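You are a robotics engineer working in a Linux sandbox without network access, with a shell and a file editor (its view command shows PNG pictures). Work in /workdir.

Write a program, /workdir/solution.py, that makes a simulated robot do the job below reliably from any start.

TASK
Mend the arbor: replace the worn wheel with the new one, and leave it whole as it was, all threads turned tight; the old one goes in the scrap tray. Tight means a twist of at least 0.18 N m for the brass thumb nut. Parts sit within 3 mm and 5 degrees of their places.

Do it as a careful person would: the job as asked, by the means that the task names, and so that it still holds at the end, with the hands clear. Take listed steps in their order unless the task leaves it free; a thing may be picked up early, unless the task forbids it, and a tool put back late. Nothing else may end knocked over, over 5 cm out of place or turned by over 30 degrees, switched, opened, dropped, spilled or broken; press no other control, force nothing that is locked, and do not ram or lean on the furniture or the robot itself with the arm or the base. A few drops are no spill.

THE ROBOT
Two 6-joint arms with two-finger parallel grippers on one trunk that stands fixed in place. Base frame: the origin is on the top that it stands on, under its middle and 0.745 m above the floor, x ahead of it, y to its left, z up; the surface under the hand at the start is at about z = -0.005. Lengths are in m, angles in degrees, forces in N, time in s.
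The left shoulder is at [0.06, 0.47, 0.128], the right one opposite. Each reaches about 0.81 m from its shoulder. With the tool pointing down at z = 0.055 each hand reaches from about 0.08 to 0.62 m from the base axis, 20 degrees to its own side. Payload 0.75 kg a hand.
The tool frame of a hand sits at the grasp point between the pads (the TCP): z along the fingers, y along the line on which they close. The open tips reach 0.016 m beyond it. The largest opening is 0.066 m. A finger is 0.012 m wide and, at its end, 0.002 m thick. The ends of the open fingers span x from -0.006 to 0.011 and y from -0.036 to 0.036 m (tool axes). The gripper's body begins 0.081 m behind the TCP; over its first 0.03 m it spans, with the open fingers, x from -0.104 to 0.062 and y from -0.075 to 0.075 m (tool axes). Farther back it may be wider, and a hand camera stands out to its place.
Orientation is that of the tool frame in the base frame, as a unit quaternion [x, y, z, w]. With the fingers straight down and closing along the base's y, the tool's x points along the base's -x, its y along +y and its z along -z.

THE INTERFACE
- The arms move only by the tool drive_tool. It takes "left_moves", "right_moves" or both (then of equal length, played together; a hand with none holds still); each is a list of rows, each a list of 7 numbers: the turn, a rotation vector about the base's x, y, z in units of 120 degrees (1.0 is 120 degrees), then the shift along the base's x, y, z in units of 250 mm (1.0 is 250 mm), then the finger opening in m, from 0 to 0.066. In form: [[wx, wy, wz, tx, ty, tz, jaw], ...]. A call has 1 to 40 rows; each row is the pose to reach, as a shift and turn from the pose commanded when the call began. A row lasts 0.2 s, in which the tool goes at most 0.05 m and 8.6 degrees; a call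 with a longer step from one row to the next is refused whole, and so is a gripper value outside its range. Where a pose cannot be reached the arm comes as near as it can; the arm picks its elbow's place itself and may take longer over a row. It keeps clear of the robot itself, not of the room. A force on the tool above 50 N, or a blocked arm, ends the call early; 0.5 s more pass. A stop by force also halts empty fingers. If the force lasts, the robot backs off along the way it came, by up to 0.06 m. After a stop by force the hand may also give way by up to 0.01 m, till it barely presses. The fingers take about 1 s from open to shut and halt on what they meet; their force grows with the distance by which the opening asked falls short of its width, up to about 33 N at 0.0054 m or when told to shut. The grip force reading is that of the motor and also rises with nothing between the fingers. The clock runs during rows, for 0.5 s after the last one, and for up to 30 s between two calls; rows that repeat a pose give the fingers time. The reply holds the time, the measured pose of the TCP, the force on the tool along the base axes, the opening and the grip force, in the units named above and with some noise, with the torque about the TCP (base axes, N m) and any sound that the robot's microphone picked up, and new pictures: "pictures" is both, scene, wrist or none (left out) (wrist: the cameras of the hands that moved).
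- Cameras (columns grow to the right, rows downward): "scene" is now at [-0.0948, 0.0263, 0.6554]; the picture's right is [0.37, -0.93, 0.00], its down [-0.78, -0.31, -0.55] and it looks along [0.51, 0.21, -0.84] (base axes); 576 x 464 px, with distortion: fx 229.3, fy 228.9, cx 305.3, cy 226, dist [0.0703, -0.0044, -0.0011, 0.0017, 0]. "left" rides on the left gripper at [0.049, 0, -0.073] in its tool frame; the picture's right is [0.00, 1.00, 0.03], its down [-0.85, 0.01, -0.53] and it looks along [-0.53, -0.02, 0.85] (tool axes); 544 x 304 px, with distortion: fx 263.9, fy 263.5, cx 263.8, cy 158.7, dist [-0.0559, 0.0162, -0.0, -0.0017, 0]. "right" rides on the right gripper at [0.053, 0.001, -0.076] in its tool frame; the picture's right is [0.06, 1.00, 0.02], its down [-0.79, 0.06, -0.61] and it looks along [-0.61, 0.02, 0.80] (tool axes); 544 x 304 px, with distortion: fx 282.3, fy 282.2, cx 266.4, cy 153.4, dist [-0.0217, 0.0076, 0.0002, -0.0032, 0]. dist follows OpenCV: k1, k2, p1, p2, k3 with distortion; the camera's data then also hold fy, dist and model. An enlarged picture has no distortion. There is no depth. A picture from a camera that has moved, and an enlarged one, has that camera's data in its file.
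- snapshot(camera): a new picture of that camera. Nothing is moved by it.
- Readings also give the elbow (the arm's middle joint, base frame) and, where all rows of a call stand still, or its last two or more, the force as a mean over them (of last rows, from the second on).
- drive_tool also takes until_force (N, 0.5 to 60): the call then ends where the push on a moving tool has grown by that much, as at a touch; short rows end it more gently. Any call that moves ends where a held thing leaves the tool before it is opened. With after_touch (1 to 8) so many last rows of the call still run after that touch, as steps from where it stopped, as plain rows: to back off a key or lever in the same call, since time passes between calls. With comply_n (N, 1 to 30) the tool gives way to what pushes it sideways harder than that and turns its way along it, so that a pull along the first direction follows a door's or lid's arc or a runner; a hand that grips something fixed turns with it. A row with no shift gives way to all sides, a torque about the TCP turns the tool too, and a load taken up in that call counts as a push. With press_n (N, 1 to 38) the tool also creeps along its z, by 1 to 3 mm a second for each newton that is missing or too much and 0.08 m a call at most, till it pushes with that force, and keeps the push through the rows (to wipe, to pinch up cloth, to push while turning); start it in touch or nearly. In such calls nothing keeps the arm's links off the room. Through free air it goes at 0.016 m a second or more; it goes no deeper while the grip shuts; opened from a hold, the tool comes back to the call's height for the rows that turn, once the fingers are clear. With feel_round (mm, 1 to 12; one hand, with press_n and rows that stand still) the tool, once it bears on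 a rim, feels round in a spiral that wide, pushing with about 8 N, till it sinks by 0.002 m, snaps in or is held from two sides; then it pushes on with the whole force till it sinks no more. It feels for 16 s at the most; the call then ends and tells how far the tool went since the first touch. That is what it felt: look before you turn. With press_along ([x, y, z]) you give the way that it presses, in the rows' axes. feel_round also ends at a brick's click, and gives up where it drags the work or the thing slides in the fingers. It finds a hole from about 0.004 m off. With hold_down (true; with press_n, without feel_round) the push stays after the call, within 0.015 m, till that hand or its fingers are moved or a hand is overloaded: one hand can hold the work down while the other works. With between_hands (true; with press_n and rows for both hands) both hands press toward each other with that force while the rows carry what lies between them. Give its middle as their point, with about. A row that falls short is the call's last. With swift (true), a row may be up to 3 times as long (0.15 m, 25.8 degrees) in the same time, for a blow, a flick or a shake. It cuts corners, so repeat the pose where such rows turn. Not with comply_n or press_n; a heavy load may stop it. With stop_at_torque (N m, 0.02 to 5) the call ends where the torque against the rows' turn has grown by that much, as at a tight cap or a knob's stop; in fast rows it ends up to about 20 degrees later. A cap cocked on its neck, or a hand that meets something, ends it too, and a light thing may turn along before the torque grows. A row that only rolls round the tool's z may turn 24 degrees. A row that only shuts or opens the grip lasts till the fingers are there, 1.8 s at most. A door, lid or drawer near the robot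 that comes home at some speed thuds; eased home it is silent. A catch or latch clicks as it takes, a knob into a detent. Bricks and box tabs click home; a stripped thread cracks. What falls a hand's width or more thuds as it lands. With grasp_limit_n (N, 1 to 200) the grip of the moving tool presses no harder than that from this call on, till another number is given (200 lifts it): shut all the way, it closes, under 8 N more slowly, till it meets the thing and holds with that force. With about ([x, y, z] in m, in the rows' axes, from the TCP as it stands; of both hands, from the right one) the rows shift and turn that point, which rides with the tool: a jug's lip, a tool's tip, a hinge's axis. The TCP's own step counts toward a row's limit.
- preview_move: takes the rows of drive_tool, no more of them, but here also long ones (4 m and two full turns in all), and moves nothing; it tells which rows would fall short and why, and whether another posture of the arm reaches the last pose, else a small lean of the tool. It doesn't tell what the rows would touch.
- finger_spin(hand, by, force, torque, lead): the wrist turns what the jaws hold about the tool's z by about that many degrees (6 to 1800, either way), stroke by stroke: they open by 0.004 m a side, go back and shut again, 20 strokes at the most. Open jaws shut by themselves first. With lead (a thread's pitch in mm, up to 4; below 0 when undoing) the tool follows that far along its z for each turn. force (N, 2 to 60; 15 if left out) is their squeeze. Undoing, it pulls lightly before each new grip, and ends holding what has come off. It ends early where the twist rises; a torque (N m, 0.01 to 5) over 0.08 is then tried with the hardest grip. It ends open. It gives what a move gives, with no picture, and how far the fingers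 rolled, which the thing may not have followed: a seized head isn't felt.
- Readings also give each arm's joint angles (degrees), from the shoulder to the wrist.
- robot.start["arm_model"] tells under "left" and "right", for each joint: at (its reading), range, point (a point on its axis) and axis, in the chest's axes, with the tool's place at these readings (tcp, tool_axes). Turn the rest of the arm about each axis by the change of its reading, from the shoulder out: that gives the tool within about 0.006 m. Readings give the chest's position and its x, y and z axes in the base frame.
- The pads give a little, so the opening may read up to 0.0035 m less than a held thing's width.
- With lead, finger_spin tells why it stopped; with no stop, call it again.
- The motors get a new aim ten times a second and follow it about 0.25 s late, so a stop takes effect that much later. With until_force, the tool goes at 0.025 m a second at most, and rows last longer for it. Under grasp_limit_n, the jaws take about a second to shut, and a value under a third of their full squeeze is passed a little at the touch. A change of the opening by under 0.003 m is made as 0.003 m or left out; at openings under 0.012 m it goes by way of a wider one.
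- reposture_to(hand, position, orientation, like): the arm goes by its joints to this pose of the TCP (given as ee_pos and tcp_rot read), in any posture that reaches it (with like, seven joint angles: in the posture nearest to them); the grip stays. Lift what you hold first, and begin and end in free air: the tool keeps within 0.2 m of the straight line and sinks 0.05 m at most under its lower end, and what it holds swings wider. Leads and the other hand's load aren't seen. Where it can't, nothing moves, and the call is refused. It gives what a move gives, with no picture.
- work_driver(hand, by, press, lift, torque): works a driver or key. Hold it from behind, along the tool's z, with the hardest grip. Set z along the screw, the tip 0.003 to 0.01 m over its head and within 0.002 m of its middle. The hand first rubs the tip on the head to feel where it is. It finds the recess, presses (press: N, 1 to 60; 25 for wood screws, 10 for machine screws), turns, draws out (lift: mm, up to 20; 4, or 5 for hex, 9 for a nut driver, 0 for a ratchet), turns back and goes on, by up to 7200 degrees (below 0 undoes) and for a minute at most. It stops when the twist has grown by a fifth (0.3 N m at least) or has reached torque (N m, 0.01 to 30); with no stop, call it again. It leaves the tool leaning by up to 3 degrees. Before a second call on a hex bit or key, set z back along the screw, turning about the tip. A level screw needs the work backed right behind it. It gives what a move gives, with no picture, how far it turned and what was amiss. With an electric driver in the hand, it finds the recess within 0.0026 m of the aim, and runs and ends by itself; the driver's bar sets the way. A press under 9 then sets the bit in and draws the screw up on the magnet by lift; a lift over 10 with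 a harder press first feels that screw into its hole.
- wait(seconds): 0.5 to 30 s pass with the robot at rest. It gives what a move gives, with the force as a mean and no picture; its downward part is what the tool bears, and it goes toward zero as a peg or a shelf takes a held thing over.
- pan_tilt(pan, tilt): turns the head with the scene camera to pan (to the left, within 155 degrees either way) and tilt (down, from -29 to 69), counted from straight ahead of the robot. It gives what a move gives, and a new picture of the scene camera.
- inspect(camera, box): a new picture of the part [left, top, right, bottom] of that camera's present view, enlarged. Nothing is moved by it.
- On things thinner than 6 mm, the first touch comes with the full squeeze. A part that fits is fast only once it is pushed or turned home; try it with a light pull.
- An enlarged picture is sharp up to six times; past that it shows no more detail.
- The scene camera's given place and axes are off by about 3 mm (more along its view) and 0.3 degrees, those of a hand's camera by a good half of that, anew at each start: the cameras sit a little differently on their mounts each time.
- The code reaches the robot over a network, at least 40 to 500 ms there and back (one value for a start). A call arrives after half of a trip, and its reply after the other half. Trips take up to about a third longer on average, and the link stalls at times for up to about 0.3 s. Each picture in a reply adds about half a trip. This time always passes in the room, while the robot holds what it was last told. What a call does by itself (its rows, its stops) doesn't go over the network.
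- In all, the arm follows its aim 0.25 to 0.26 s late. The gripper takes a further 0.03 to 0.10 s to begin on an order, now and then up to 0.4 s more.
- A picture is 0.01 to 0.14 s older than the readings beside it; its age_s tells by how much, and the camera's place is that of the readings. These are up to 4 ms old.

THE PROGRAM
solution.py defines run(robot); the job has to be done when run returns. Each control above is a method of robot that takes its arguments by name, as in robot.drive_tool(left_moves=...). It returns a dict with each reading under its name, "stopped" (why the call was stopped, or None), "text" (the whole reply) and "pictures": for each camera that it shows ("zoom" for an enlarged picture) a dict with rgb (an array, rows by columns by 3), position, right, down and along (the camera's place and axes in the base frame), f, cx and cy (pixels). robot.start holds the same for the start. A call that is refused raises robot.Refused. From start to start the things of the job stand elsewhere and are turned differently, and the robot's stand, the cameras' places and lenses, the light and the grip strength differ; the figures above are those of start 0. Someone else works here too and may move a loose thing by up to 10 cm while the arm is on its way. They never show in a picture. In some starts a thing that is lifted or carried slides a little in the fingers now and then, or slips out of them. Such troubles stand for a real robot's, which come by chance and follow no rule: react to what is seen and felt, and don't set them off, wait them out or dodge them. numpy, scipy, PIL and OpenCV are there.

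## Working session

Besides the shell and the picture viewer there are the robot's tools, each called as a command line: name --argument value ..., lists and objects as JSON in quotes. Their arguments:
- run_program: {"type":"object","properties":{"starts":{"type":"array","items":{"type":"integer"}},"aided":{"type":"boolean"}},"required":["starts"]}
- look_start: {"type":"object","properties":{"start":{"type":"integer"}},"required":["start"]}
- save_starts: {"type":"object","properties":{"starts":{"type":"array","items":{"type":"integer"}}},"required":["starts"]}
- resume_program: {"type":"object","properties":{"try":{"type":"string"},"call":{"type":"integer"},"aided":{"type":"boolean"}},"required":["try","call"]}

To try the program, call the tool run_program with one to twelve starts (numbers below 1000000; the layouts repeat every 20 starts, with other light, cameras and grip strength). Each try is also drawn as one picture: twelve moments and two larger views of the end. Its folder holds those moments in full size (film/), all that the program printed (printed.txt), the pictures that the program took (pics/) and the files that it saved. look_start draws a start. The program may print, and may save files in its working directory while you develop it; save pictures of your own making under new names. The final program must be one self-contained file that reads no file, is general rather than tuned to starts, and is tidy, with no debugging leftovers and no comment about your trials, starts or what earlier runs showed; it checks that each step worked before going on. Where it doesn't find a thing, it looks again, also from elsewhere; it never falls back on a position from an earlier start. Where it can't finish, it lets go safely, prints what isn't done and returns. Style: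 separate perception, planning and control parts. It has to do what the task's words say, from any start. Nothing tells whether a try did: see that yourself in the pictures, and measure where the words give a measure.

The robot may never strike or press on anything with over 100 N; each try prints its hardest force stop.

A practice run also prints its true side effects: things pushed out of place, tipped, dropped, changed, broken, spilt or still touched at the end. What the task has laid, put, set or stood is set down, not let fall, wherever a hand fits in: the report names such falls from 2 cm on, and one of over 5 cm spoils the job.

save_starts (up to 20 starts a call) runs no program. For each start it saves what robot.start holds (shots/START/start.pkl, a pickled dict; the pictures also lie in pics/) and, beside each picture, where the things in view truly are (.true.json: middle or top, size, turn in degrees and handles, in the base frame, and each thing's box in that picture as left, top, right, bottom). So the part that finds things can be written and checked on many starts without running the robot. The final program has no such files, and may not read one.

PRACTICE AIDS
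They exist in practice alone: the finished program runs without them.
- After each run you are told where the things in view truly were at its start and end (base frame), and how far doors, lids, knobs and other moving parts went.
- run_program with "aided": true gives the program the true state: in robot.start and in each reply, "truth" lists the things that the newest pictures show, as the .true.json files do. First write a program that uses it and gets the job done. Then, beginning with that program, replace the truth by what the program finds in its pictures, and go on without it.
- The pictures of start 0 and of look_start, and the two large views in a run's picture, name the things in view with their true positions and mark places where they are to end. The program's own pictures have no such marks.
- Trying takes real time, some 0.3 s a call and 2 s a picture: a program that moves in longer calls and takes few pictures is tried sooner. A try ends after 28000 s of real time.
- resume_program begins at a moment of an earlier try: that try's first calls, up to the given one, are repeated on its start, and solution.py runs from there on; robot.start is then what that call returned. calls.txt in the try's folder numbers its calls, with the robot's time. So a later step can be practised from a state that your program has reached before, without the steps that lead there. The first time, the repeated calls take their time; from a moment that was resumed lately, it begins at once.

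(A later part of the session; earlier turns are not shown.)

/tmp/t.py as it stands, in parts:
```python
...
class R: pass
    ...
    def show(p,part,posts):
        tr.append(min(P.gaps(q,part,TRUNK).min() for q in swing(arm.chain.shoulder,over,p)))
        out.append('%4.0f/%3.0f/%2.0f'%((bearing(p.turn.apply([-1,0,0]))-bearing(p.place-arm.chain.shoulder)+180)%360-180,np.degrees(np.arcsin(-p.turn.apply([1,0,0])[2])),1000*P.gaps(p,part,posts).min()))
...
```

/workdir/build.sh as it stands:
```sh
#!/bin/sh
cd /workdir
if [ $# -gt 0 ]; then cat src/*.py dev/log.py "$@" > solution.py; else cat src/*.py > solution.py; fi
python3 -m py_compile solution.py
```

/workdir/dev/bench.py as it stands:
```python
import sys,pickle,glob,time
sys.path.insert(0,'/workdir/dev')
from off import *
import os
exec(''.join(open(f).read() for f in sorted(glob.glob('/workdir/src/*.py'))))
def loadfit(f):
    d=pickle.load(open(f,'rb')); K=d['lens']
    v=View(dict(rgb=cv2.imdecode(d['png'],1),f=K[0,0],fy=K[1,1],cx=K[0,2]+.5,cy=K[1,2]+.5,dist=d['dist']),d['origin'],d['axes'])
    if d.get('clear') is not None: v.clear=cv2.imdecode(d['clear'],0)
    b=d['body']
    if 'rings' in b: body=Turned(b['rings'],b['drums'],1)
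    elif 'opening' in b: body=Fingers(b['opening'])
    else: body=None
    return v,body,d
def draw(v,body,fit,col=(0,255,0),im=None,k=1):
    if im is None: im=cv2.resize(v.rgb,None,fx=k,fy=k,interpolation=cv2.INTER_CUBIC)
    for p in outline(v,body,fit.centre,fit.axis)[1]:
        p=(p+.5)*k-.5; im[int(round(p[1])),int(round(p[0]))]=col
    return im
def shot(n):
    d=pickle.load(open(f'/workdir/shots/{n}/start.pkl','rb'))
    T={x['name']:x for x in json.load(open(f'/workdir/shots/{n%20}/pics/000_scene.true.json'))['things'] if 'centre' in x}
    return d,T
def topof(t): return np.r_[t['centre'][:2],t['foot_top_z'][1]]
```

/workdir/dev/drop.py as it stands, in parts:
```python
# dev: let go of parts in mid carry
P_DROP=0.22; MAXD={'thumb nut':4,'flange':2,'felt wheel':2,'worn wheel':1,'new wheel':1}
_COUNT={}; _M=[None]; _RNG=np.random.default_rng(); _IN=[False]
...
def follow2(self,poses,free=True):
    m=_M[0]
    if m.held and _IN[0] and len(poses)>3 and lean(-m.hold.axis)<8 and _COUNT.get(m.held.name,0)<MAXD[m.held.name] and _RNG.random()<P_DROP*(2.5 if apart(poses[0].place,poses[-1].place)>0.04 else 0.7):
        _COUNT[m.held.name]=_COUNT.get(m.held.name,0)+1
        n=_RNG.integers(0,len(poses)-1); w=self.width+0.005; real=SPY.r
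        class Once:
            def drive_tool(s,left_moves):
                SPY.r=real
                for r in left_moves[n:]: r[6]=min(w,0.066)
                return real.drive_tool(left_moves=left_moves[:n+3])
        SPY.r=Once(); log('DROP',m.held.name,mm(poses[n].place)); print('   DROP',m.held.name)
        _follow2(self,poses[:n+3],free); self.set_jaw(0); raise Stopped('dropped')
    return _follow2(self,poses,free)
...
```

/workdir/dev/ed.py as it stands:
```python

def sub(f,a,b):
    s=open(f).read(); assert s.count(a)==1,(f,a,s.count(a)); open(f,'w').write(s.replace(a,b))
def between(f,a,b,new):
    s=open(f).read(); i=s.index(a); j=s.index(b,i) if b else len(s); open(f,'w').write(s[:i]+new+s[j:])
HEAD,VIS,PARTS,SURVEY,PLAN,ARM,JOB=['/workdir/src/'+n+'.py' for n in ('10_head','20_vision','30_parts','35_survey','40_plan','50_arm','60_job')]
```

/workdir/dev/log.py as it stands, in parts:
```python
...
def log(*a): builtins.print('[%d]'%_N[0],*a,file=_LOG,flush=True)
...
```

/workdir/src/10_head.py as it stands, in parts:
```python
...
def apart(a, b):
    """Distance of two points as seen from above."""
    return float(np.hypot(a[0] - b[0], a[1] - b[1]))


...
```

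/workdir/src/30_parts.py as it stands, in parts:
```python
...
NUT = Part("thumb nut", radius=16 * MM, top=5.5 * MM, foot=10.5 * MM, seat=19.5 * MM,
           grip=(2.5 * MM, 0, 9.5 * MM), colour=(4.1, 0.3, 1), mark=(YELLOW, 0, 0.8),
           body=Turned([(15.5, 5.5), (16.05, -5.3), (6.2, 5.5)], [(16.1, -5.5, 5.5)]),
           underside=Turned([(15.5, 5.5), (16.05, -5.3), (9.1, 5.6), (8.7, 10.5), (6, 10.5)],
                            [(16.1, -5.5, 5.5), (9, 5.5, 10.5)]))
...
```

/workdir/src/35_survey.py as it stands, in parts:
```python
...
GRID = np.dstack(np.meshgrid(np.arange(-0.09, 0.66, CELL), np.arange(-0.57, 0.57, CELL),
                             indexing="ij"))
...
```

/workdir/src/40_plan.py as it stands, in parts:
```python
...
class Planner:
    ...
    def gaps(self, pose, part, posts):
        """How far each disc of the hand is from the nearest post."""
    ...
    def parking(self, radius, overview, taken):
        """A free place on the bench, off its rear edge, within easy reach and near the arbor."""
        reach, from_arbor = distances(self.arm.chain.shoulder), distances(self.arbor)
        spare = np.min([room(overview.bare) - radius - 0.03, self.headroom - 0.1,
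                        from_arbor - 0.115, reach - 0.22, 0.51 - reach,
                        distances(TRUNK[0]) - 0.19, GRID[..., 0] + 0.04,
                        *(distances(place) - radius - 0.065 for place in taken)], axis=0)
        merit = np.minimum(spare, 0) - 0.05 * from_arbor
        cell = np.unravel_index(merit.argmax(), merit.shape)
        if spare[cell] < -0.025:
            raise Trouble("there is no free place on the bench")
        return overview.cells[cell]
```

```bash
cd /workdir && cat > /tmp/e.py <<'E'
exec(open('/workdir/dev/ed.py').read())
sub(PLAN,"- 0.19, GRID[..., 0],","- 0.19, GRID[..., 0] + 0.04,")
sub(PLAN,"A free place on the bench ahead of the robot, within easy reach and near the arbor.","A free place on the bench, off its rear edge, within easy reach and near the arbor.")
E
python3 /tmp/e.py && ./build.sh dev/spy.py dev/drop.py && sed -i 's/if n<20 or/if n%20 in (0,14) or max(s[1] for s in spots[:3])>320 or/' /tmp/t.py && python3 /tmp/t.py | cut -c1-150
```

```text
0  116/ -0/49 -100/ -0/19   34/ -0/19    4/ -0/13    7/ -0/37 trunk -2 29 [-21. 189.] [ 60. 171.] [252.  66.] 0.4
10   45/ -0/18    4/ -0/18  -19/ -0/44  -81/ -0/16   22/ -0/28 trunk -3 50 [261.  27.] [192. 204.] [  9. 192.] 0.3
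14   34/ -0/25   15/ -0/13   70/ -0/27  -41/ -0/16  -23/ -0/25 trunk 11 82 [192.   9.] [ 84. 165.] [-48. 177.] 0.3
20  106/ -0/48  -25/ -0/17 -140/ -0/11    2/ -0/13    7/ -0/38 trunk -2 29 [-21. 189.] [183.   0.] [ 63. 168.] 0.4
30   18/ -0/16   16/ -0/21  -18/ -0/45  -79/ -0/16   22/ -0/33 trunk -5 50 [246.   9.] [177. 207.] [  3. 192.] 0.3
34   34/ -0/25  -74/ -0/21   79/ -0/27  -42/ -0/16  -23/ -0/28 trunk 9 82 [192.   9.] [ 84. 162.] [-45. 177.] 0.4
40  116/ -0/49   -0/ -0/14    4/ -0/11    3/ -0/13    7/ -0/36 trunk -0 29 [-21. 189.] [ 60. 174.] [189.   6.] 0.3
50   18/ -0/16    4/ -0/18  -19/ -0/44  -80/ -0/16  -38/ -0/47 trunk -3 50 [246.   9.] [192. 204.] [  9. 192.] 0.3
54   34/ -0/25   15/ -0/13   79/ -0/27  -42/ -0/16  -33/ -0/23 trunk 9 82 [192.   9.] [ 84. 165.] [-45. 177.] 0.3
```

```bash
cd /workdir && python3 - <<'E'
s=open('dev/drop.py').read()
s=s.replace("P_DROP=0.22; MAXD={'thumb nut':4,'flange':2,'felt wheel':2,","P_DROP=0.1; MAXD={'thumb nut':4,'flange':1,'felt wheel':1,")
s=s.replace("P_DROP*(2.5 if apart(poses[0].place,poses[-1].place)>0.04 else 0.7)","P_DROP*(9 if m.held is NUT and poses[-1].place[2]>poses[0].place[2]+0.05 else 1.5)")
s=s.replace("n=_RNG.integers(0,len(poses)-1)","n=_RNG.integers(1,len(poses)-1)")
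open('dev/drop.py','w').write(s)
E
./build.sh dev/spy.py dev/drop.py && mkdir -p backup/src_027 && cp src/*.py backup/src_027/
```

```text
(no output)
```

run_program --starts '[140,130,134,122,123,124]' --aided true

```text
start 140: the program ran to its end; ended at 1530 s after 1012 calls; force stops 0; side effects: none; picture: runs/027_start140/film.png
truly, at the start (base frame, m): new wheel middle [0.067, 0.313, 0.005], turned 158.0 degrees; felt wheel middle [0.136, 0.094, 0.086], turned -77.0 degrees; clamping flange middle [0.136, 0.094, 0.1], turned -77.0 degrees; brass thumb nut middle [0.136, 0.094, 0.114], turned -77.0 degrees; worn wheel middle [0.136, 0.094, 0.066], turned -77.0 degrees; scrap tray top [0.184, 0.226, -0.001], turned 88.0 degrees; arbor leaflet middle [0.402, 0.28, 0.127], turned -77.0 degrees; scrap tray middle [0.184, 0.226, 0.009], turned -92.0 degrees; gear shifter middle [0.289, -0.437, 0.002], turned -77.0 degrees; brass bell middle [0.401, -0.42, 0.015], turned -56.0 degrees; blue bar end middle [0.195, -0.406, 0.007], turned -50.0 degrees; lock ring middle [0.322, -0.341, 0.0], turned -80.0 degrees; brake lever middle [0.385, -0.27, 0.049], turned -110.0 degrees; lock ring middle [0.25, -0.243, 0.0], turned -68.0 degrees; handlebar leaflet middle [0.54, -0.244, 0.127], turned -77.0 degrees; rubber grip middle [0.294, -0.033, 0.044], turned -82.0 degrees
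truly, at the end (base frame, m): new wheel middle [0.136, 0.093, 0.066], turned 165.0 degrees; felt wheel middle [0.136, 0.093, 0.086], turned -76.0 degrees; clamping flange middle [-0.138, 0.222, 0.0], turned 144.0 degrees; brass thumb nut middle [0.07, 0.189, 0.004], turned 68.0 degrees; worn wheel middle [0.184, 0.227, 0.009], turned -37.0 degrees; scrap tray top [0.184, 0.226, -0.001], turned 88.0 degrees; arbor leaflet middle [0.402, 0.28, 0.127], turned -77.0 degrees; gear shifter middle [0.289, -0.437, 0.002], turned -77.0 degrees; brass bell middle [0.401, -0.42, 0.015], turned -56.0 degrees; blue bar end middle [0.195, -0.406, 0.007], turned -50.0 degrees; lock ring middle [0.322, -0.341, 0.0], turned -80.0 degrees; scrap tray middle [0.184, 0.226, 0.009], turned -92.0 degrees; brake lever middle [0.385, -0.27, 0.049], turned -110.0 degrees; arbor shaft middle [0.136, 0.094, 0.063], turned -77.0 degrees; lock ring middle [0.25, -0.243, 0.0], turned -68.0 degrees; handlebar leaflet middle [0.54, -0.244, 0.127], turned -77.0 degrees
find the things
calibrate the arm
take off the thumb nut
take off the flange
take off the felt wheel
put the worn wheel in the scrap tray
fit the new wheel
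fit the felt wheel
fit the flange
   DROP flange
  dropped; trying again
  the flange is not to be found; trying again
  the flange is not to be found; trying again
  the flange is not to be found; trying again
  the flange is not to be found; trying again
  the flange is not to be found; trying again
  the flange is not to be found; trying again
  the flange is not to be found; trying again
  the flange is not to be found; trying again
Stopped: the flange is not to be found. Not done: fit the flange; fit the thumb nut; tighten the thumb nut; take the hand clear.

start 130: the program ran to its end; ended at 1285 s after 812 calls; force stops 0; side effects: none; picture: runs/027_start130/film.png
truly, at the start (base frame, m): new wheel middle [0.092, 0.244, 0.0], turned -28.0 degrees; felt wheel middle [0.166, 0.092, 0.072], turned -89.0 degrees; clamping flange middle [0.166, 0.092, 0.085], turned -89.0 degrees; brass thumb nut middle [0.166, 0.092, 0.099], turned -128.0 degrees; worn wheel middle [0.166, 0.092, 0.055], turned -89.0 degrees; scrap tray top [0.295, 0.189, -0.005], turned 88.0 degrees; brass bell middle [0.281, -0.478, 0.01], turned -51.0 degrees; brake lever middle [0.278, -0.353, 0.04], turned -97.0 degrees; gear shifter middle [0.189, -0.462, -0.002], turned -100.0 degrees; handlebar leaflet middle [0.492, -0.323, 0.12], turned -89.0 degrees; arbor leaflet middle [0.463, 0.267, 0.12], turned -91.0 degrees; lock ring middle [0.204, -0.363, -0.004], turned -89.0 degrees; blue bar end middle [0.124, -0.332, 0.002], turned -63.0 degrees; lock ring middle [0.169, -0.3, -0.004], turned -55.0 degrees; vee block middle [0.143, 0.621, 0.008], turned -90.0 degrees; jig leaflet middle [0.355, 0.811, 0.12], turned -71.0 degrees
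truly, at the end (base frame, m): new wheel middle [0.166, 0.092, 0.055], turned 21.0 degrees; felt wheel middle [0.166, 0.092, 0.072], turned -66.0 degrees; clamping flange middle [0.166, 0.091, 0.085], turned -92.0 degrees; brass thumb nut middle [0.166, 0.091, 0.098], turned 28.0 degrees; worn wheel middle [0.301, 0.19, 0.004], turned -141.0 degrees; scrap tray top [0.295, 0.189, -0.005], turned 88.0 degrees; brass bell middle [0.281, -0.478, 0.01], turned -51.0 degrees; brake lever middle [0.278, -0.353, 0.04], turned -97.0 degrees; arbor leaflet middle [0.463, 0.267, 0.12], turned -91.0 degrees; gear shifter middle [0.189, -0.462, -0.002], turned -100.0 degrees; handlebar leaflet middle [0.492, -0.323, 0.12], turned -89.0 degrees; lock ring middle [0.204, -0.363, -0.004], turned -89.0 degrees; scrap tray middle [0.295, 0.189, 0.004], turned -92.0 degrees; blue bar end middle [0.124, -0.332, 0.002], turned -63.0 degrees; lock ring middle [0.169, -0.3, -0.004], turned -55.0 degrees; arbor shaft middle [0.166, 0.091, 0.052], turned -90.0 degrees
find the things
calibrate the arm
take off the thumb nut
   DROP thumb nut
  dropped; trying again
   DROP thumb nut
  dropped; trying again
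  the thumb nut is not to be found; trying again
   DROP thumb nut
  dropped; trying again
   DROP thumb nut
  dropped; trying again
take off the flange
take off the felt wheel
  stopped in row 6 (left hand): the held thing left the tool; the commanded pose is now the measured one; trying again
   DROP felt wheel
  dropped; trying again
put the worn wheel in the scrap tray
fit the new wheel
fit the felt wheel
fit the flange
fit the thumb nut
tighten the thumb nut
  with a twist of 0.39 N m
take the hand clear
The arbor is mended.

start 134: the program ran to its end; ended at 870 s after 695 calls; force stops 0; side effects: arbor worn was dropped, not set down; picture: runs/027_start134/film.png
truly, at the start (base frame, m): new wheel middle [0.031, 0.228, 0.0], turned 135.0 degrees; felt wheel middle [0.184, 0.124, 0.072], turned -83.0 degrees; clamping flange middle [0.184, 0.124, 0.085], turned -83.0 degrees; brass thumb nut middle [0.184, 0.124, 0.097], turned -83.0 degrees; worn wheel middle [0.184, 0.124, 0.055], turned -83.0 degrees; scrap tray top [0.188, 0.271, -0.004], turned 41.0 degrees; arbor leaflet middle [0.434, 0.24, 0.12], turned -88.0 degrees; brass bell middle [0.333, -0.355, 0.01], turned -71.0 degrees; scrap tray middle [0.188, 0.271, 0.004], turned -139.0 degrees; lock ring middle [0.252, -0.315, -0.004], turned -62.0 degrees; blue bar end middle [0.127, -0.334, 0.003], turned -39.0 degrees; brake lever middle [0.343, -0.231, 0.041], turned -76.0 degrees; lock ring middle [0.236, -0.24, -0.004], turned -78.0 degrees; handlebar leaflet middle [0.548, -0.257, 0.12], turned -83.0 degrees; vee block middle [0.056, 0.633, 0.008], turned -83.0 degrees
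truly, at the end (base frame, m): new wheel middle [0.184, 0.125, 0.055], turned -149.0 degrees; felt wheel middle [0.184, 0.124, 0.072], turned -91.0 degrees; clamping flange middle [0.184, 0.124, 0.085], turned -167.0 degrees; brass thumb nut middle [0.184, 0.124, 0.097], turned -41.0 degrees; worn wheel middle [0.183, 0.266, 0.004], turned -115.0 degrees; scrap tray top [0.188, 0.271, -0.004], turned 41.0 degrees; arbor leaflet middle [0.434, 0.24, 0.12], turned -88.0 degrees; gear shifter middle [0.251, -0.426, -0.002], turned -96.0 degrees; brass bell middle [0.333, -0.355, 0.01], turned -71.0 degrees; scrap tray middle [0.188, 0.271, 0.004], turned -139.0 degrees; arbor shaft middle [0.184, 0.124, 0.052], turned -85.0 degrees; lock ring middle [0.252, -0.315, -0.004], turned -62.0 degrees; blue bar end middle [0.127, -0.334, 0.003], turned -39.0 degrees; brake lever middle [0.343, -0.231, 0.041], turned -76.0 degrees; lock ring middle [0.236, -0.24, -0.004], turned -78.0 degrees; handlebar leaflet middle [0.548, -0.257, 0.12], turned -83.0 degrees
find the things
calibrate the arm
take off the thumb nut
take off the flange
   DROP flange
  dropped; trying again
take off the felt wheel
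put the worn wheel in the scrap tray
   DROP worn wheel
  dropped; trying again
fit the new wheel
   DROP new wheel
  dropped; trying again
fit the felt wheel
fit the flange
fit the thumb nut
tighten the thumb nut
  with a twist of 0.44 N m
take the hand clear
The arbor is mended.

start 122: the program ran to its end; ended at 1342 s after 837 calls; force stops 0; side effects: none; picture: runs/027_start122/film.png
truly, at the start (base frame, m): new wheel middle [0.108, 0.207, 0.006], turned 134.0 degrees; felt wheel middle [0.291, 0.053, 0.081], turned -95.0 degrees; clamping flange middle [0.291, 0.053, 0.095], turned -95.0 degrees; brass thumb nut middle [0.291, 0.053, 0.11], turned 86.0 degrees; worn wheel middle [0.291, 0.053, 0.063], turned -95.0 degrees; scrap tray top [0.362, 0.238, 0.0], turned -140.0 degrees; scrap tray middle [0.362, 0.238, 0.009], turned 40.0 degrees; arbor leaflet middle [0.597, 0.244, 0.138], turned -100.0 degrees; brass bell middle [0.357, -0.531, 0.015], turned -96.0 degrees; gear shifter middle [0.29, -0.503, 0.003], turned -96.0 degrees; lock ring middle [0.337, -0.439, 0.001], turned -41.0 degrees; brake lever middle [0.412, -0.413, 0.045], turned -86.0 degrees; blue bar end middle [0.229, -0.413, 0.007], turned -130.0 degrees; lock ring middle [0.275, -0.31, 0.001], turned -90.0 degrees; handlebar leaflet middle [0.572, -0.393, 0.138], turned -95.0 degrees; vee block middle [0.234, 0.592, 0.016], turned -105.0 degrees
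truly, at the end (base frame, m): new wheel middle [0.29, 0.052, 0.063], turned 136.0 degrees; felt wheel middle [0.291, 0.052, 0.081], turned -122.0 degrees; clamping flange middle [0.291, 0.053, 0.094], turned -105.0 degrees; brass thumb nut middle [0.291, 0.053, 0.108], turned -51.0 degrees; worn wheel middle [0.363, 0.234, 0.009], turned -124.0 degrees; scrap tray top [0.362, 0.238, 0.0], turned -140.0 degrees; brass bell middle [0.357, -0.531, 0.015], turned -96.0 degrees; gear shifter middle [0.29, -0.503, 0.003], turned -96.0 degrees; lock ring middle [0.337, -0.439, 0.001], turned -41.0 degrees; brake lever middle [0.412, -0.413, 0.045], turned -86.0 degrees; blue bar end middle [0.229, -0.413, 0.007], turned -130.0 degrees; scrap tray middle [0.362, 0.238, 0.009], turned 40.0 degrees; lock ring middle [0.275, -0.31, 0.001], turned -90.0 degrees; handlebar leaflet middle [0.572, -0.393, 0.138], turned -95.0 degrees; vee block middle [0.234, 0.592, 0.016], turned -105.0 degrees; spacer pillar middle [0.166, 0.605, 0.02], turned -137.0 degrees
find the things
calibrate the arm
take off the thumb nut
take off the flange
take off the felt wheel
put the worn wheel in the scrap tray
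fit the new wheel
fit the felt wheel
fit the flange
fit the thumb nut
   DROP thumb nut
  dropped; trying again
   DROP thumb nut
  dropped; trying again
  the thumb nut is not where it should be; trying again
  the thumb nut is not where it should be; trying again
   DROP thumb nut
  dropped; trying again
  the thumb nut does not go onto the shaft; trying again
   DROP thumb nut
  dropped; trying again
tighten the thumb nut
  with a twist of 0.38 N m
take the hand clear
The arbor is mended.

start 123: the program ran to its end; ended at 2717 s after 1397 calls; force stops 0; side effects: none; picture: runs/027_start123/film.png
truly, at the start (base frame, m): new wheel middle [0.375, 0.037, 0.002], turned -72.0 degrees; felt wheel middle [0.301, 0.089, 0.071], turned -88.0 degrees; clamping flange middle [0.301, 0.089, 0.084], turned -88.0 degrees; brass thumb nut middle [0.301, 0.089, 0.098], turned -166.0 degrees; worn wheel middle [0.301, 0.089, 0.055], turned -88.0 degrees; scrap tray top [0.172, 0.262, -0.003], turned -140.0 degrees; arbor shaft middle [0.301, 0.089, 0.052], turned -88.0 degrees; end plug middle [0.304, -0.034, 0.005], turned 51.0 degrees; rubber grip middle [0.458, -0.06, 0.04], turned -104.0 degrees; lock ring middle [0.305, -0.28, -0.002], turned -60.0 degrees; scrap tray middle [0.172, 0.262, 0.006], turned 40.0 degrees; arbor leaflet middle [0.572, 0.222, 0.137], turned -89.0 degrees; lock ring middle [0.358, -0.339, -0.002], turned -145.0 degrees; spacer pillar middle [0.152, 0.57, 0.018], turned -130.0 degrees; brake lever middle [0.43, -0.355, 0.044], turned -85.0 degrees; vee block middle [0.265, 0.63, 0.012], turned -129.0 degrees
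truly, at the end (base frame, m): clamping flange middle [0.301, 0.089, 0.042], turned -88.0 degrees; new wheel middle [0.34, 0.052, 0.006], turned -134.0 degrees; felt wheel middle [0.328, 0.203, 0.002], turned -80.0 degrees; clamping flange middle [0.19, 0.069, -0.002], turned -70.0 degrees; brass thumb nut middle [0.188, -0.026, 0.001], turned 164.0 degrees; worn wheel middle [0.172, 0.262, 0.006], turned -131.0 degrees; scrap tray top [0.172, 0.262, -0.003], turned -140.0 degrees; blue bar end middle [0.215, -0.393, 0.005], turned -126.0 degrees; lock ring middle [0.305, -0.28, -0.002], turned -60.0 degrees; lock ring middle [0.358, -0.339, -0.002], turned -145.0 degrees; scrap tray middle [0.172, 0.262, 0.006], turned 40.0 degrees; brake lever middle [0.43, -0.355, 0.044], turned -85.0 degrees; gear shifter middle [0.354, -0.518, 0.0], turned -94.0 degrees; brass bell middle [0.441, -0.471, 0.013], turned -100.0 degrees; spacer pillar middle [0.152, 0.57, 0.018], turned -130.0 degrees; arbor shaft middle [0.301, 0.089, 0.052], turned -88.0 degrees
find the things
calibrate the arm
take off the thumb nut
   DROP thumb nut
  dropped; trying again
  the thumb nut is not to be found; trying again
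  the thumb nut is not to be found; trying again
  the thumb nut is not to be found; trying again
  the thumb nut is not where it should be; trying again
   DROP thumb nut
  dropped; trying again
  the thumb nut is not to be found; trying again
   DROP thumb nut
  dropped; trying again
   DROP thumb nut
  dropped; trying again
take off the flange
take off the felt wheel
put the worn wheel in the scrap tray
fit the new wheel
   DROP new wheel
  dropped; trying again
  the new wheel is not to be found; trying again
  the new wheel is not to be found; trying again
  the new wheel is not to be found; trying again
  the new wheel is not to be found; trying again
  the new wheel is not to be found; trying again
  the new wheel is not to be found; trying again
  the new wheel is not to be found; trying again
  the new wheel is not to be found; trying again
Stopped: the new wheel is not to be found. Not done: fit the new wheel; fit the felt wheel; fit the flange; fit the thumb nut; tighten the thumb nut; take the hand clear.

start 124: the program ran to its end; ended at 1167 s after 803 calls; force stops 0; side effects: arbor worn was dropped, not set down; picture: runs/027_start124/film.png
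truly, at the start (base frame, m): new wheel middle [0.225, 0.074, 0.002], turned 18.0 degrees; felt wheel middle [0.29, 0.155, 0.079], turned -87.0 degrees; clamping flange middle [0.29, 0.155, 0.093], turned -87.0 degrees; brass thumb nut middle [0.29, 0.155, 0.109], turned 27.0 degrees; worn wheel middle [0.29, 0.155, 0.061], turned -87.0 degrees; scrap tray top [0.236, 0.302, -0.003], turned 86.0 degrees; arbor leaflet middle [0.513, 0.376, 0.136], turned -81.0 degrees; scrap tray middle [0.236, 0.302, 0.006], turned -94.0 degrees; gear shifter middle [0.377, -0.385, -0.001], turned -51.0 degrees; blue bar end middle [0.244, -0.336, 0.004], turned -96.0 degrees; vee block middle [0.194, 0.671, 0.009], turned -87.0 degrees; spacer pillar middle [0.133, 0.634, 0.019], turned -46.0 degrees; brass bell middle [0.47, -0.348, 0.011], turned -109.0 degrees; lock ring middle [0.329, -0.249, -0.003], turned -95.0 degrees; brake lever middle [0.451, -0.257, 0.043], turned -86.0 degrees; lock ring middle [0.375, -0.217, -0.003], turned -41.0 degrees
truly, at the end (base frame, m): new wheel middle [0.29, 0.155, 0.061], turned 52.0 degrees; felt wheel middle [0.29, 0.155, 0.079], turned -98.0 degrees; clamping flange middle [0.29, 0.155, 0.093], turned -82.0 degrees; brass thumb nut middle [0.29, 0.155, 0.107], turned 136.0 degrees; worn wheel middle [0.237, 0.299, 0.006], turned -84.0 degrees; scrap tray top [0.236, 0.302, -0.003], turned 86.0 degrees; scrap tray middle [0.236, 0.302, 0.006], turned -94.0 degrees; arbor shaft middle [0.29, 0.155, 0.058], turned -89.0 degrees; arbor leaflet middle [0.513, 0.376, 0.136], turned -81.0 degrees; gear shifter middle [0.377, -0.385, -0.001], turned -51.0 degrees; blue bar end middle [0.244, -0.336, 0.004], turned -96.0 degrees; brass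 bell middle [0.47, -0.348, 0.011], turned -109.0 degrees; lock ring middle [0.329, -0.249, -0.003], turned -95.0 degrees; brake lever middle [0.451, -0.257, 0.043], turned -86.0 degrees; lock ring middle [0.375, -0.217, -0.003], turned -41.0 degrees; spacer pillar middle [0.133, 0.634, 0.019], turned -46.0 degrees
find the things
calibrate the arm
take off the thumb nut
   DROP thumb nut
  dropped; trying again
   DROP thumb nut
  dropped; trying again
   DROP thumb nut
  dropped; trying again
   DROP thumb nut
  dropped; trying again
take off the flange
take off the felt wheel
put the worn wheel in the scrap tray
   DROP worn wheel
  dropped; trying again
fit the new wheel
fit the felt wheel
   DROP felt wheel
  dropped; trying again
fit the flange
   DROP flange
  dropped; trying again
fit the thumb nut
tighten the thumb nut
  with a twist of 0.39 N m
take the hand clear
The arbor is mended.
```

```bash
cd /workdir && cat > dev/show.sh <<'E'
#!/bin/sh
# show.sh run "from pattern" lines
n=$(grep -n "$2" runs/$1/log.txt | head -1 | cut -d: -f1)
sed -n "$n,\$p" runs/$1/log.txt | grep -E "SEE|PLAN|DISCOVER|\] DROP|PRINT|STOP" | grep -v -E "PRINT +(DROP|dropped)" | sed -e 's/array//' -e 's/gaps.*//' -e 's/rel\/s//' | cut -c1-165 | head -$3
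E
chmod +x dev/show.sh; dev/show.sh 027_start123 "DROP thumb" 16; echo; dev/show.sh 027_start123 "DROP new" 12; echo; dev/show.sh 027_start130 "DROP thumb" 60 | grep -v -E "PLAN|SEE " | head -24
```

```text
[112] DROP thumb nut [218.1  69.2 155.7]
[121]    PLAN [223.7 107.3 162.7] yaw -40 pitch -0 
[123]    DISCOVER 34 thumb nut [262.   75.1  12.7] (([261.6,  75.5,   5.1]), 170, 0.95) [([0.261, 0.076, 0.004], 169, -55.0)]
[123]    PLAN [223.3 107.6 155.1] yaw -40 pitch -0 
[126]    DISCOVER 35 thumb nut [261.6  75.5   5.1] (([262.4,  75.1,   4.5]), 169, 0.89) [([0.261, 0.076, 0.004], 169, -55.0)]
[126]    PLAN [179.5 114.9 162.7] yaw -80 pitch -0 
[128]    DISCOVER 36 thumb nut [188.2  65.6  12.7] None [([0.261, 0.076, 0.004], 169, -55.0)]
[128]    PLAN [222.5 131.  162.7] yaw -60 pitch -0 
[130]    DISCOVER 37 thumb nut [247.5  87.7  12.7] (([262.7,  75.9,   4.3]), 167, 0.95) [([0.261, 0.076, 0.004], 169, -55.0)]
[130]    PLAN [224.4 108.1 154.3] yaw -40 pitch -0 
[133]    DISCOVER 38 thumb nut [262.7  75.9   4.3] (([262.3,  75.2,   4.5]), 168, 0.85) [([0.261, 0.076, 0.004], 169, -55.0)]
[133]    PLAN [216.7 101.1 162.7] yaw -40 pitch -0 
[135]    DISCOVER 39 thumb nut [255.   69.   12.7] (([262.1,  75.1,   4.4]), 168, 0.95) [([0.261, 0.076, 0.004], 169, -55.0)]
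[135]    PLAN [223.8 107.2 154.4] yaw -40 pitch -0 
[138]    DISCOVER 40 thumb nut [262.1  75.1   4.4] (([262.3,  75.3,   4.3]), 168, 0.85) [([0.261, 0.076, 0.004], 169, -55.0)]
[138]    PLAN [228.   57.2 162.7] yaw -20 pitch -0 

[913] DROP new wheel [339.1  57.1 158.9]
[926]    PLAN [277.1 128.9 161.3] yaw -60 pitch -0 
[928]    DISCOVER 296 new wheel [302.1  85.6  11.3] (([341. ,  49.9,   5.7]), 9, 0.65) [([0.34, 0.052, 0.006], 172, -134.0)]
[928]    PLAN [316.    6.6 155.7] yaw 60 pitch -0 
[930]    DISCOVER 297 new wheel [341.   49.9   5.7] (([341.7,  49.9,   5.1]), 8, 0.99) [([0.34, 0.052, 0.006], 172, -134.0)]
[930]    PLAN [277.5 131.  213.6] yaw -60 pitch -0 
[932]    DISCOVER 298 new wheel [302.5  87.7  63.6] None [([0.34, 0.052, 0.006], 172, -134.0)]
[932]    PLAN [308.    4.7 161.3] yaw 60 pitch -0 
[934]    DISCOVER 299 new wheel [333.   48.   11.3] (([342. ,  49.7,   5.2]), 8, 0.99) [([0.34, 0.052, 0.006], 172, -134.0)]
[934]    PLAN [317.    6.4 155.2] yaw 60 pitch -0 
[937]    DISCOVER 300 new wheel [342.   49.7   5.2] (([341.6,  50. ,   5.2]), 8, 0.99) [([0.34, 0.052, 0.006], 172, -134.0)]
[937]    PLAN [228.   57.2 161.3] yaw -20 pitch -0 

[124] DROP thumb nut [186.6 205.4  89. ]
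[135]    DISCOVER 36 thumb nut [154.6 180.5  11.1] (([156.8, 182.5,  -0.6]), 179, 0.89) [([0.188, 0.204, 0.151], 1, -81.0)]
[138]    DISCOVER 37 thumb nut [156.8 182.5  -0.6] (([154.9, 185.6,   6.4]), 178, 0.9) [([0.188, 0.204, 0.151], 1, -81.0)]
[229] DROP thumb nut [186.  205.4 122.1]
[240]    DISCOVER 69 thumb nut [183.3 207.6  11.1] (([183.9, 207.6,   4.7]), 1, 0.93) [([0.187, 0.205, -0.001], 0, 128.0)]
[243]    DISCOVER 70 thumb nut [183.9 207.6   4.7] (([183.8, 207.7,   4. ]), 0, 0.93) [([0.187, 0.205, -0.001], 0, 128.0)]
[246]    NOT SEEN thumb nut [([0.18, 0.299, -0.001], 0, 128.0)]
[249]    DISCOVER 73 thumb nut [185.3 207.   11.1] None [([0.18, 0.299, -0.001], 0, 128.0)]
[251]    DISCOVER 74 thumb nut [177.  204.   11.1] None [([0.18, 0.299, -0.001], 0, 128.0)]
[253]    DISCOVER 75 thumb nut [189.6 141.6  11.1] None [([0.18, 0.299, -0.001], 0, 128.0)]
[255]    DISCOVER 76 thumb nut [264.  228.   11.1] None [([0.18, 0.299, -0.001], 0, 128.0)]
[257]    DISCOVER 77 thumb nut [134.6 141.6  11.1] None [([0.18, 0.299, -0.001], 0, 128.0)]
[259]    DISCOVER 78 thumb nut [ 88.8 245.7  11.1] None [([0.18, 0.299, -0.001], 0, 128.0)]
[261]    DISCOVER 79 thumb nut [294.  192.   11.1] None [([0.18, 0.299, -0.001], 0, 128.0)]
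[263]    DISCOVER 80 thumb nut [162.1  93.9 118.1] None [([0.18, 0.299, -0.001], 0, 128.0)]
[265]    DISCOVER 81 thumb nut [217.1  93.9  11.1] None [([0.18, 0.299, -0.001], 0, 128.0)]
[267]    DISCOVER 82 thumb nut [107.1  93.9  11.1] None [([0.18, 0.299, -0.001], 0, 128.0)]
[269]    DISCOVER 83 thumb nut [327.  150.   11.1] None [([0.18, 0.299, -0.001], 0, 128.0)]
[271]    DISCOVER 84 thumb nut [189.6  46.3  11.1] None [([0.18, 0.299, -0.001], 0, 128.0)]
```

```bash
cd /workdir && dev/show.sh 027_start122 "DROP thumb" 200 | grep -v -E "DISCOVER.*None" | sed -e 's/(\[-*0\.[^)]*)//g' | sed -n 12,90p
```

```text
[441] DROP thumb nut [226.  146.1 107.9]
[450]    PLAN [162.7 216.  162.4] yaw -60 pitch -0 
[453]    DISCOVER 95 thumb nut [187.7 172.7  12.4] (([188. , 173.3,   1.6]), 179, 0.99) []
[453]    PLAN [163.  216.6 151.6] yaw -60 pitch -0 
[456]    DISCOVER 96 thumb nut [188.  173.3   1.6] (([186.1, 176.9,   9.8]), 178, 0.9) []
[456]    PLAN [182.9 179.   18.8] yaw -33 pitch 38 
[460]    SEE thumb nut  [-108.   126.2  -85.4] local [-2.6  0.2 52.6] [36.3  1.1] sup 0.80  lean 179
[464]    PLAN [178.4 178.7  10.6] yaw -28 pitch 38 
[468]    SEE thumb nut  [-108.   126.3  -85.6] local [-10.5   0.2  50.3] [36.6  0.6] sup 0.83  lean 179
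[471]    SEE thumb nut  [-106.5  125.   -85.8] local [17.   0.9 31. ] [36.1  0.5] sup 0.76  lean 179
[476]    SEE thumb nut  [-104.8  127.   -66.7] local [ 1.9  0.1 15.6] [35.4  0.6] sup 0.89  lean 180
[477]    PLAN [183.7  -1.6  15.5] yaw 140 pitch -38 
[482]    SEE thumb nut  [-95.6 -59.9 -35.8] local [ 1.8  0.1 15.8] [35.3  0.5] sup 0.89  lean 104
[499]    NOT SEEN thumb nut []
[499] PRINT   the thumb nut is not where it should be; trying again
[503]    PLAN [194.8 -14.   19.2] yaw -41 pitch -0 
[507]    SEE thumb nut  [-92.2 -55.4 -77.4] local [-9.9  9.9 50.7] [-57.3   0.9] sup 0.74  lean 90
[507]    PLAN [199.5  -6.5  19.1] yaw -40 pitch -0 
[511]    SEE thumb nut  [-92.3 -55.4 -77.3] local [-13.4   0.2  50.2] [-57.3   0.1] sup 0.76  lean 90
[518]    SEE thumb nut  [-92.1 -55.6 -77.9] local [ 2.1  0.1 34.4] [-57.3   0.9] sup 0.79  lean 90
[523]    SEE thumb nut  [-92.  -53.9 -63.6] local [1.6 0.  9.4] [-57.3   0.1] sup 0.82  lean 91
[524]    PLAN [224.1 149.2  12.8] yaw -30 pitch 38 
[528]    SEE thumb nut  [-63.4  96.  -30. ] local [1.7 0.  9.3] [-57.3   0.1] sup 0.77  lean 52
[545]    NOT SEEN thumb nut []
[545] PRINT   the thumb nut is not where it should be; trying again
[549]    PLAN [228.6 143.9  18.6] yaw -100 pitch -0 
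[553]    SEE thumb nut  [-77.2 111.6 -81.4] local [ -0.3 -18.7  53.4] [-0.4 -0.2] sup 0.90  lean 0
[553]    PLAN [212.6 159.8  15. ] yaw -90 pitch -0 
[557]    SEE thumb nut  [-77.  111.2 -80.6] local [-10.   -0.1  50.7] [-0.4 -0.6] sup 0.86  lean 1
[560]    SEE thumb nut  [-77.2 111.7 -81.5] local [ 3.3  0.3 33.3] [-0.2 -0.6] sup 0.81  lean 1
[564]    SEE thumb nut  [-76.8 112.6 -62.4] local [ 3.6  0.  10. ] [-0.5 -0.3] sup 0.89  lean 0
[564] DROP thumb nut [213.  159.7 146. ]
[573]    PLAN [187.5 207.3 162.4] yaw -60 pitch -0 
[576]    DISCOVER 133 thumb nut [212.5 164.   12.4] (([211.3, 163.1,   5. ]), 1, 0.91) []
[576]    PLAN [186.3 206.4 155. ] yaw -60 pitch -0 
[579]    DISCOVER 134 thumb nut [211.3 163.1   5. ] (([211.1, 163.2,   5.9]), 1, 0.99) []
[579]    PLAN [211.3 160.7  15.4] yaw -86 pitch -0 
[583]    SEE thumb nut  [-79.2 113.4 -80.5] local [-8.  -2.5 49.7] [-0.3 -0.6] sup 0.88  lean 1
[587]    PLAN [210.6 161.6  15.9] yaw -91 pitch -0 
[591]    SEE thumb nut  [-78.4 112.1 -80.4] local [-14.2   1.2  47.4] [-0.1 -0.9] sup 0.86  lean 1
[594]    SEE thumb nut  [-79.  113.3 -81.4] local [ 4.3 -0.1 34.4] [-0.1 -1. ] sup 0.80  lean 1
[599]    SEE thumb nut  [-79.1 115.  -61.9] local [3.5 0.  9.9] [-0.2 -0. ] sup 0.79  lean 0
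[603]    SEE thumb nut  [ 2.2 -3.9 57.7] local [ 3.6 -0.   9.5] [-0.1  0. ] sup 0.86  lean 0
[627] PRINT   the thumb nut does not go onto the shaft; trying again
[628]    PLAN [227.4 143.4  13.9] yaw -100 pitch -0 
[632]    SEE thumb nut  [-62.9  95.1 -40.2] local [3.5 0.  9.8] [-0.2  0.2] sup 0.91  lean 0
[647]    SEE thumb nut  [-61.2  96.4 -82. ] local [ 1.7  1.5 43.2] [ 0.2 -0.5] sup 0.86  lean 0
[651]    PLAN [231.  146.4  14.4] yaw -16 pitch -0 
[655]    SEE thumb nut  [-61.4  96.1 -80.4] local [-11.4  -0.1  48. ] [-0.2 -0.2] sup 0.88  lean 0
[660]    SEE thumb nut  [-60.7  95.8 -81.2] local [ 3.3 -0.4 35.1] [-0.  -0.1] sup 0.79  lean 0
[666]    SEE thumb nut  [-62.4  95.8 -61. ] local [ 2.7 -0.  10.1] [ 0.2 -0.1] sup 0.89  lean 0
[666] DROP thumb nut [230.1 145.7  91.1]
[675]    PLAN [204.5 188.3 162.4] yaw -60 pitch -0 
[678]    DISCOVER 158 thumb nut [229.5 145.   12.4] (([228.7, 143.7,   5.1]), 1, 0.92) []
[678]    PLAN [203.7 187.1 155.1] yaw -60 pitch -0 
[681]    DISCOVER 159 thumb nut [228.7 143.7   5.1] (([228.8, 144.6,   6.1]), 1, 0.98) []
[681]    PLAN [228.2 142.1  15.6] yaw -102 pitch -0 
[685]    SEE thumb nut  [-61.7  94.6 -81.2] local [-9.2 -2.8 50.1] [0.1 0.6] sup 0.93  lean 0
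[689]    PLAN [227.5 142.8  15.3] yaw -103 pitch -0 
[693]    SEE thumb nut  [-61.8  94.2 -80.8] local [-13.3   0.1  49.6] [-0.3  0.1] sup 0.92  lean 0
[697]    SEE thumb nut  [-61.8  94.5 -81.6] local [ 3.6 -0.5 35.3] [-0.3  0.1] sup 0.88  lean 0
[703]    SEE thumb nut  [-62.1  96.6 -62.8] local [ 2.2  0.  10.2] [-0.1 -0.5] sup 0.90  lean 1
[707]    SEE thumb nut  [ 0.1 -0.3 54.9] local [ 2.5 -0.  12.2] [ 0.1 -0.1] sup 0.87  lean 0
[726]    SEE thumb nut  [-0.3  0.3 29.1] local [ 2.6 -0.  12.1] [-1. -0.] sup 0.89  lean 1
[730]    SEE thumb nut  [ 0.1 -0.4 28.7] local [-10.6   0.1  51.7] [-0.5  0. ] sup 0.89  lean 0
[730] PRINT tighten the thumb nut
[732]    SEE thumb nut  [-0.2  0.2 29.3] local [-11.6   0.4  48.5] [-0.1 -0.1] sup 0.91  lean 0
[741]    SEE thumb nut  [ 1.1  0.1 27.9] local [2.2 0.  8.7] [0.3 0. ] sup 0.96  lean 0
[751]    SEE thumb nut  [ 0.3  1.2 26.3] local [ 1.8 -0.  10.2] [0.1 0.6] sup 0.89  lean 0
[761]    SEE thumb nut  [ 0.3  0.9 25.4] local [ 4.   0.  10.2] [-0.1  0.6] sup 0.97  lean 0
[771]    SEE thumb nut  [ 1.2  0.3 24.9] local [ 1.   0.  10.3] [0.1 0.2] sup 0.89  lean 0
[781]    SEE thumb nut  [ 0.5 -0.1 23. ] local [3.1 0.  9.9] [-0.1  0.4] sup 0.93  lean 0
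[797]    SEE thumb nut  [ 0.3  0.5 22.1] local [2.3 0.  8.9] [0.3 0. ] sup 0.91  lean 0
[807]   d 19 stop_at_torque=0.09 t 1293.1 [291.   48.  122.1] F [0.9, -1.2, -1.0] M [0.02, 0.08, -0.08] w 0.0312 18.7 J6 97.0 STOP stopped in row 9 (left hand): the 
[808]    SEE thumb nut  [-0.2  1.4 21.4] local [ 2.4  0.1 11.1] [ 0.5 -0.1] sup 0.94  lean 0
[834] PRINT   with a twist of 0.38 N m
[834] PRINT take the hand clear
[837] PRINT The arbor is mended.
```

```bash
cd /workdir && grep -E "^\[(58[4-7]|60[0-9]|61[0-9]|62[0-7]|64[89]|65[01]|68[6-9])\]" runs/027_start122/log.txt | grep -E "fit|goal|  d " | awk '/\[(58|64|65|68)/ && !/fit/ {next} {print}' | sed -e 's/M \[.*//' | cut -c1-130
```

```text
[587] fit 137 at [291.2  48.1 114.2] off [ 1.3 -2.4 -0.3] tilt [-0.  0.] sup 1.00
[600]   d 7 t 935.5 [211.4 159.  167.2] F [-0.3, 0.8, -3.7] 
[600]      goal [210.6 162.2 164.6] err [-0.9  1.7 -0.7] [-0.   0.1 -0.3]
[601]   d 6 t 937.6 [291.4  41.4 168.8] F [-3.8, 7.0, -1.8] 
[601]      goal [292.7  45.3 164.6] err [-0.3  1.1  1.5] [ 0.2 -0.  -0.4]
[602]   d 1 t 938.8 [292.8  38.4 157. ] F [0.0, -1.3, 2.4] 
[602]      goal [292.7  45.3 152.9] err [ 1.1 -1.7  1.4] [ 0.  -0.1  0.2]
[603] fit 144 at [292.1  46.7 144.8] off [-0.1  0.1  0.4] tilt [-0.02 -0.05] sup 0.86
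[603] fit 145 at [292.1  46.7 144.9] off [-0.1  0.2  0.4] tilt [ 0.14 -0.16] sup 0.44
[604]   d 4 t 941.3 [292.2  39.9 142.4] F [3.0, -5.8, -0.4] 
[604]      goal [292.8  45.1 141.6] err [ 0.3  0.1 -1.8] [0.1 0.1 0.2]
[605]   d 1 t 942.5 [292.4  39.4 140.4] F [1.4, -5.3, 1.6] 
[605]      goal [292.8  45.1 137.3] err [ 0.5 -0.4  0.5] [-0.1 -0.1  0.2]
[606]   d 2 t 943.8 [292.6  38.9 138.1] F [0.7, -0.4, 6.9] 
[606]      goal [292.8  45.1 134.8] err [ 0.7 -0.9  0.7] [-0.  -0.   0.2]
[607]   d 1 t 945.0 [292.7  38.9 138.1] F [0.1, -0.2, 5.0] 
[608]   d 1 t 946.1 [292.6  39.5 141.7] F [-2.0, 4.2, -3.1] 
[608]      goal [292.8  45.1 138.6] err [ 0.7 -0.3  0.5] [ 0.1 -0.1  0.2]
[609]   d 1 t 947.2 [292.8  39.3 139.7] F [3.2, -6.8, 1.0] 
[609]      goal [292.8  45.1 138.6] err [ 0.9 -0.5 -1.5] [ 0.1 -0.1  0.1]
[610]   d 1 t 948.4 [291.3  39.7 139.1] F [2.6, -6.1, 0.1] 
[610]      goal [292.8  45.1 138.6] err [-0.6 -0.1 -2.1] [ 0.   0.3 -0. ]
[611]   d 1 t 949.5 [292.1  41.3 139.8] F [-0.9, 0.3, -4.0] 
[611]      goal [292.8  45.1 138.6] err [ 0.1  1.5 -1.4] [ 0.4  0.1 -0.1]
[612]   d 1 t 950.6 [292.1  40.2 141.3] F [1.8, -1.2, -2.9] 
[612]      goal [292.8  45.1 138.6] err [0.2 0.4 0.1] [-0.  -0.  -0.1]
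[613]   d 1 t 951.8 [291.7  39.6 138.6] F [1.6, -3.9, 0.7] 
[613]      goal [292.8  45.1 136.1] err [-0.2 -0.2 -0.2] [-0.1  0.2 -0. ]
[614]   d 1 t 952.9 [292.3  39.7 138.2] F [0.3, -0.5, 0.5] 
[614]      goal [292.8  45.1 133.6] err [ 0.4 -0.   1.9] [-0.1 -0.1 -0.1]
[615]   d 2 t 954.3 [293.   39.2 138.3] F [2.1, -3.3, 9.1] 
[615]      goal [292.8  45.1 131.1] err [ 1.1 -0.5  4.5] [-0.3 -0.2  0. ]
[616]   d 1 t 955.5 [292.9  39.3 138.4] F [-0.1, 0.5, -2.0] 
[617]   d 1 t 956.6 [292.2  40.  140.6] F [-0.6, 3.1, -3.1] 
[617]      goal [292.8  45.1 138.6] err [ 0.3  0.2 -0.6] [ 0.1 -0.1  0. ]
[618]   d 1 t 957.8 [291.5  39.2 138. ] F [2.5, -6.1, 2.3] 
[618]      goal [292.8  45.1 135.4] err [-0.4 -0.6 -0.1] [-0.2  0.1  0.1]
[619]   d 1 t 959.0 [292.   39.  138.1] F [1.1, -2.8, 6.2] 
[619]      goal [292.8  45.1 132.9] err [ 0.1 -0.7  2.5] [-0.4 -0.1  0. ]
[620]   d 1 t 960.2 [292.3  38.9 138.2] F [3.1, -3.3, -0.8] 
[621]   d 1 t 961.3 [291.5  40.5 140.6] F [-1.0, 2.0, -3.1] 
[621]      goal [292.8  45.1 138.6] err [-0.5  0.7 -0.6] [0.1 0.2 0. ]
[622]   d 1 t 962.4 [293.2  39.  142.1] F [2.6, -3.3, -0.7] 
[622]      goal [292.8  45.1 138.6] err [ 1.3 -0.8  0.8] [-0.3 -0.4  0. ]
[623]   d 1 t 963.6 [292.2  39.9 142.1] F [-2.1, 3.3, -1.8] 
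[623]      goal [292.8  45.1 138.6] err [0.3 0.1 0.9] [-0.2 -0.1  0. ]
[624]   d 1 t 964.8 [291.8  39.7 140.9] F [1.6, -2.0, 1.6] 
[624]      goal [292.8  45.1 136.9] err [-0.1 -0.1  1.3] [-0.2  0.   0. ]
[625]   d 2 t 966.1 [292.4  40.1 138.8] F [1.4, -1.7, 0.9] 
[625]      goal [292.8  45.1 134.4] err [0.4 0.4 1.7] [-0.1 -0.1  0. ]
[626]   d 2 t 967.5 [292.5  40.3 138. ] F [3.0, -4.3, 7.6] 
[626]      goal [292.8  45.1 131.9] err [0.5 0.6 3.4] [-0.1 -0.1  0. ]
[627]   d 1 t 968.6 [291.8  40.9 138.1] F [1.5, -2.3, -0.9] 
[651] fit 150 at [290.9  48.9 111.7] off [ 1.  -1.7 -2.9] tilt [-0.  0.] sup 1.00
[689] fit 162 at [290.8  49.2 111.6] off [ 0.9 -1.4 -2.9] tilt [-0. -0.] sup 1.00
```

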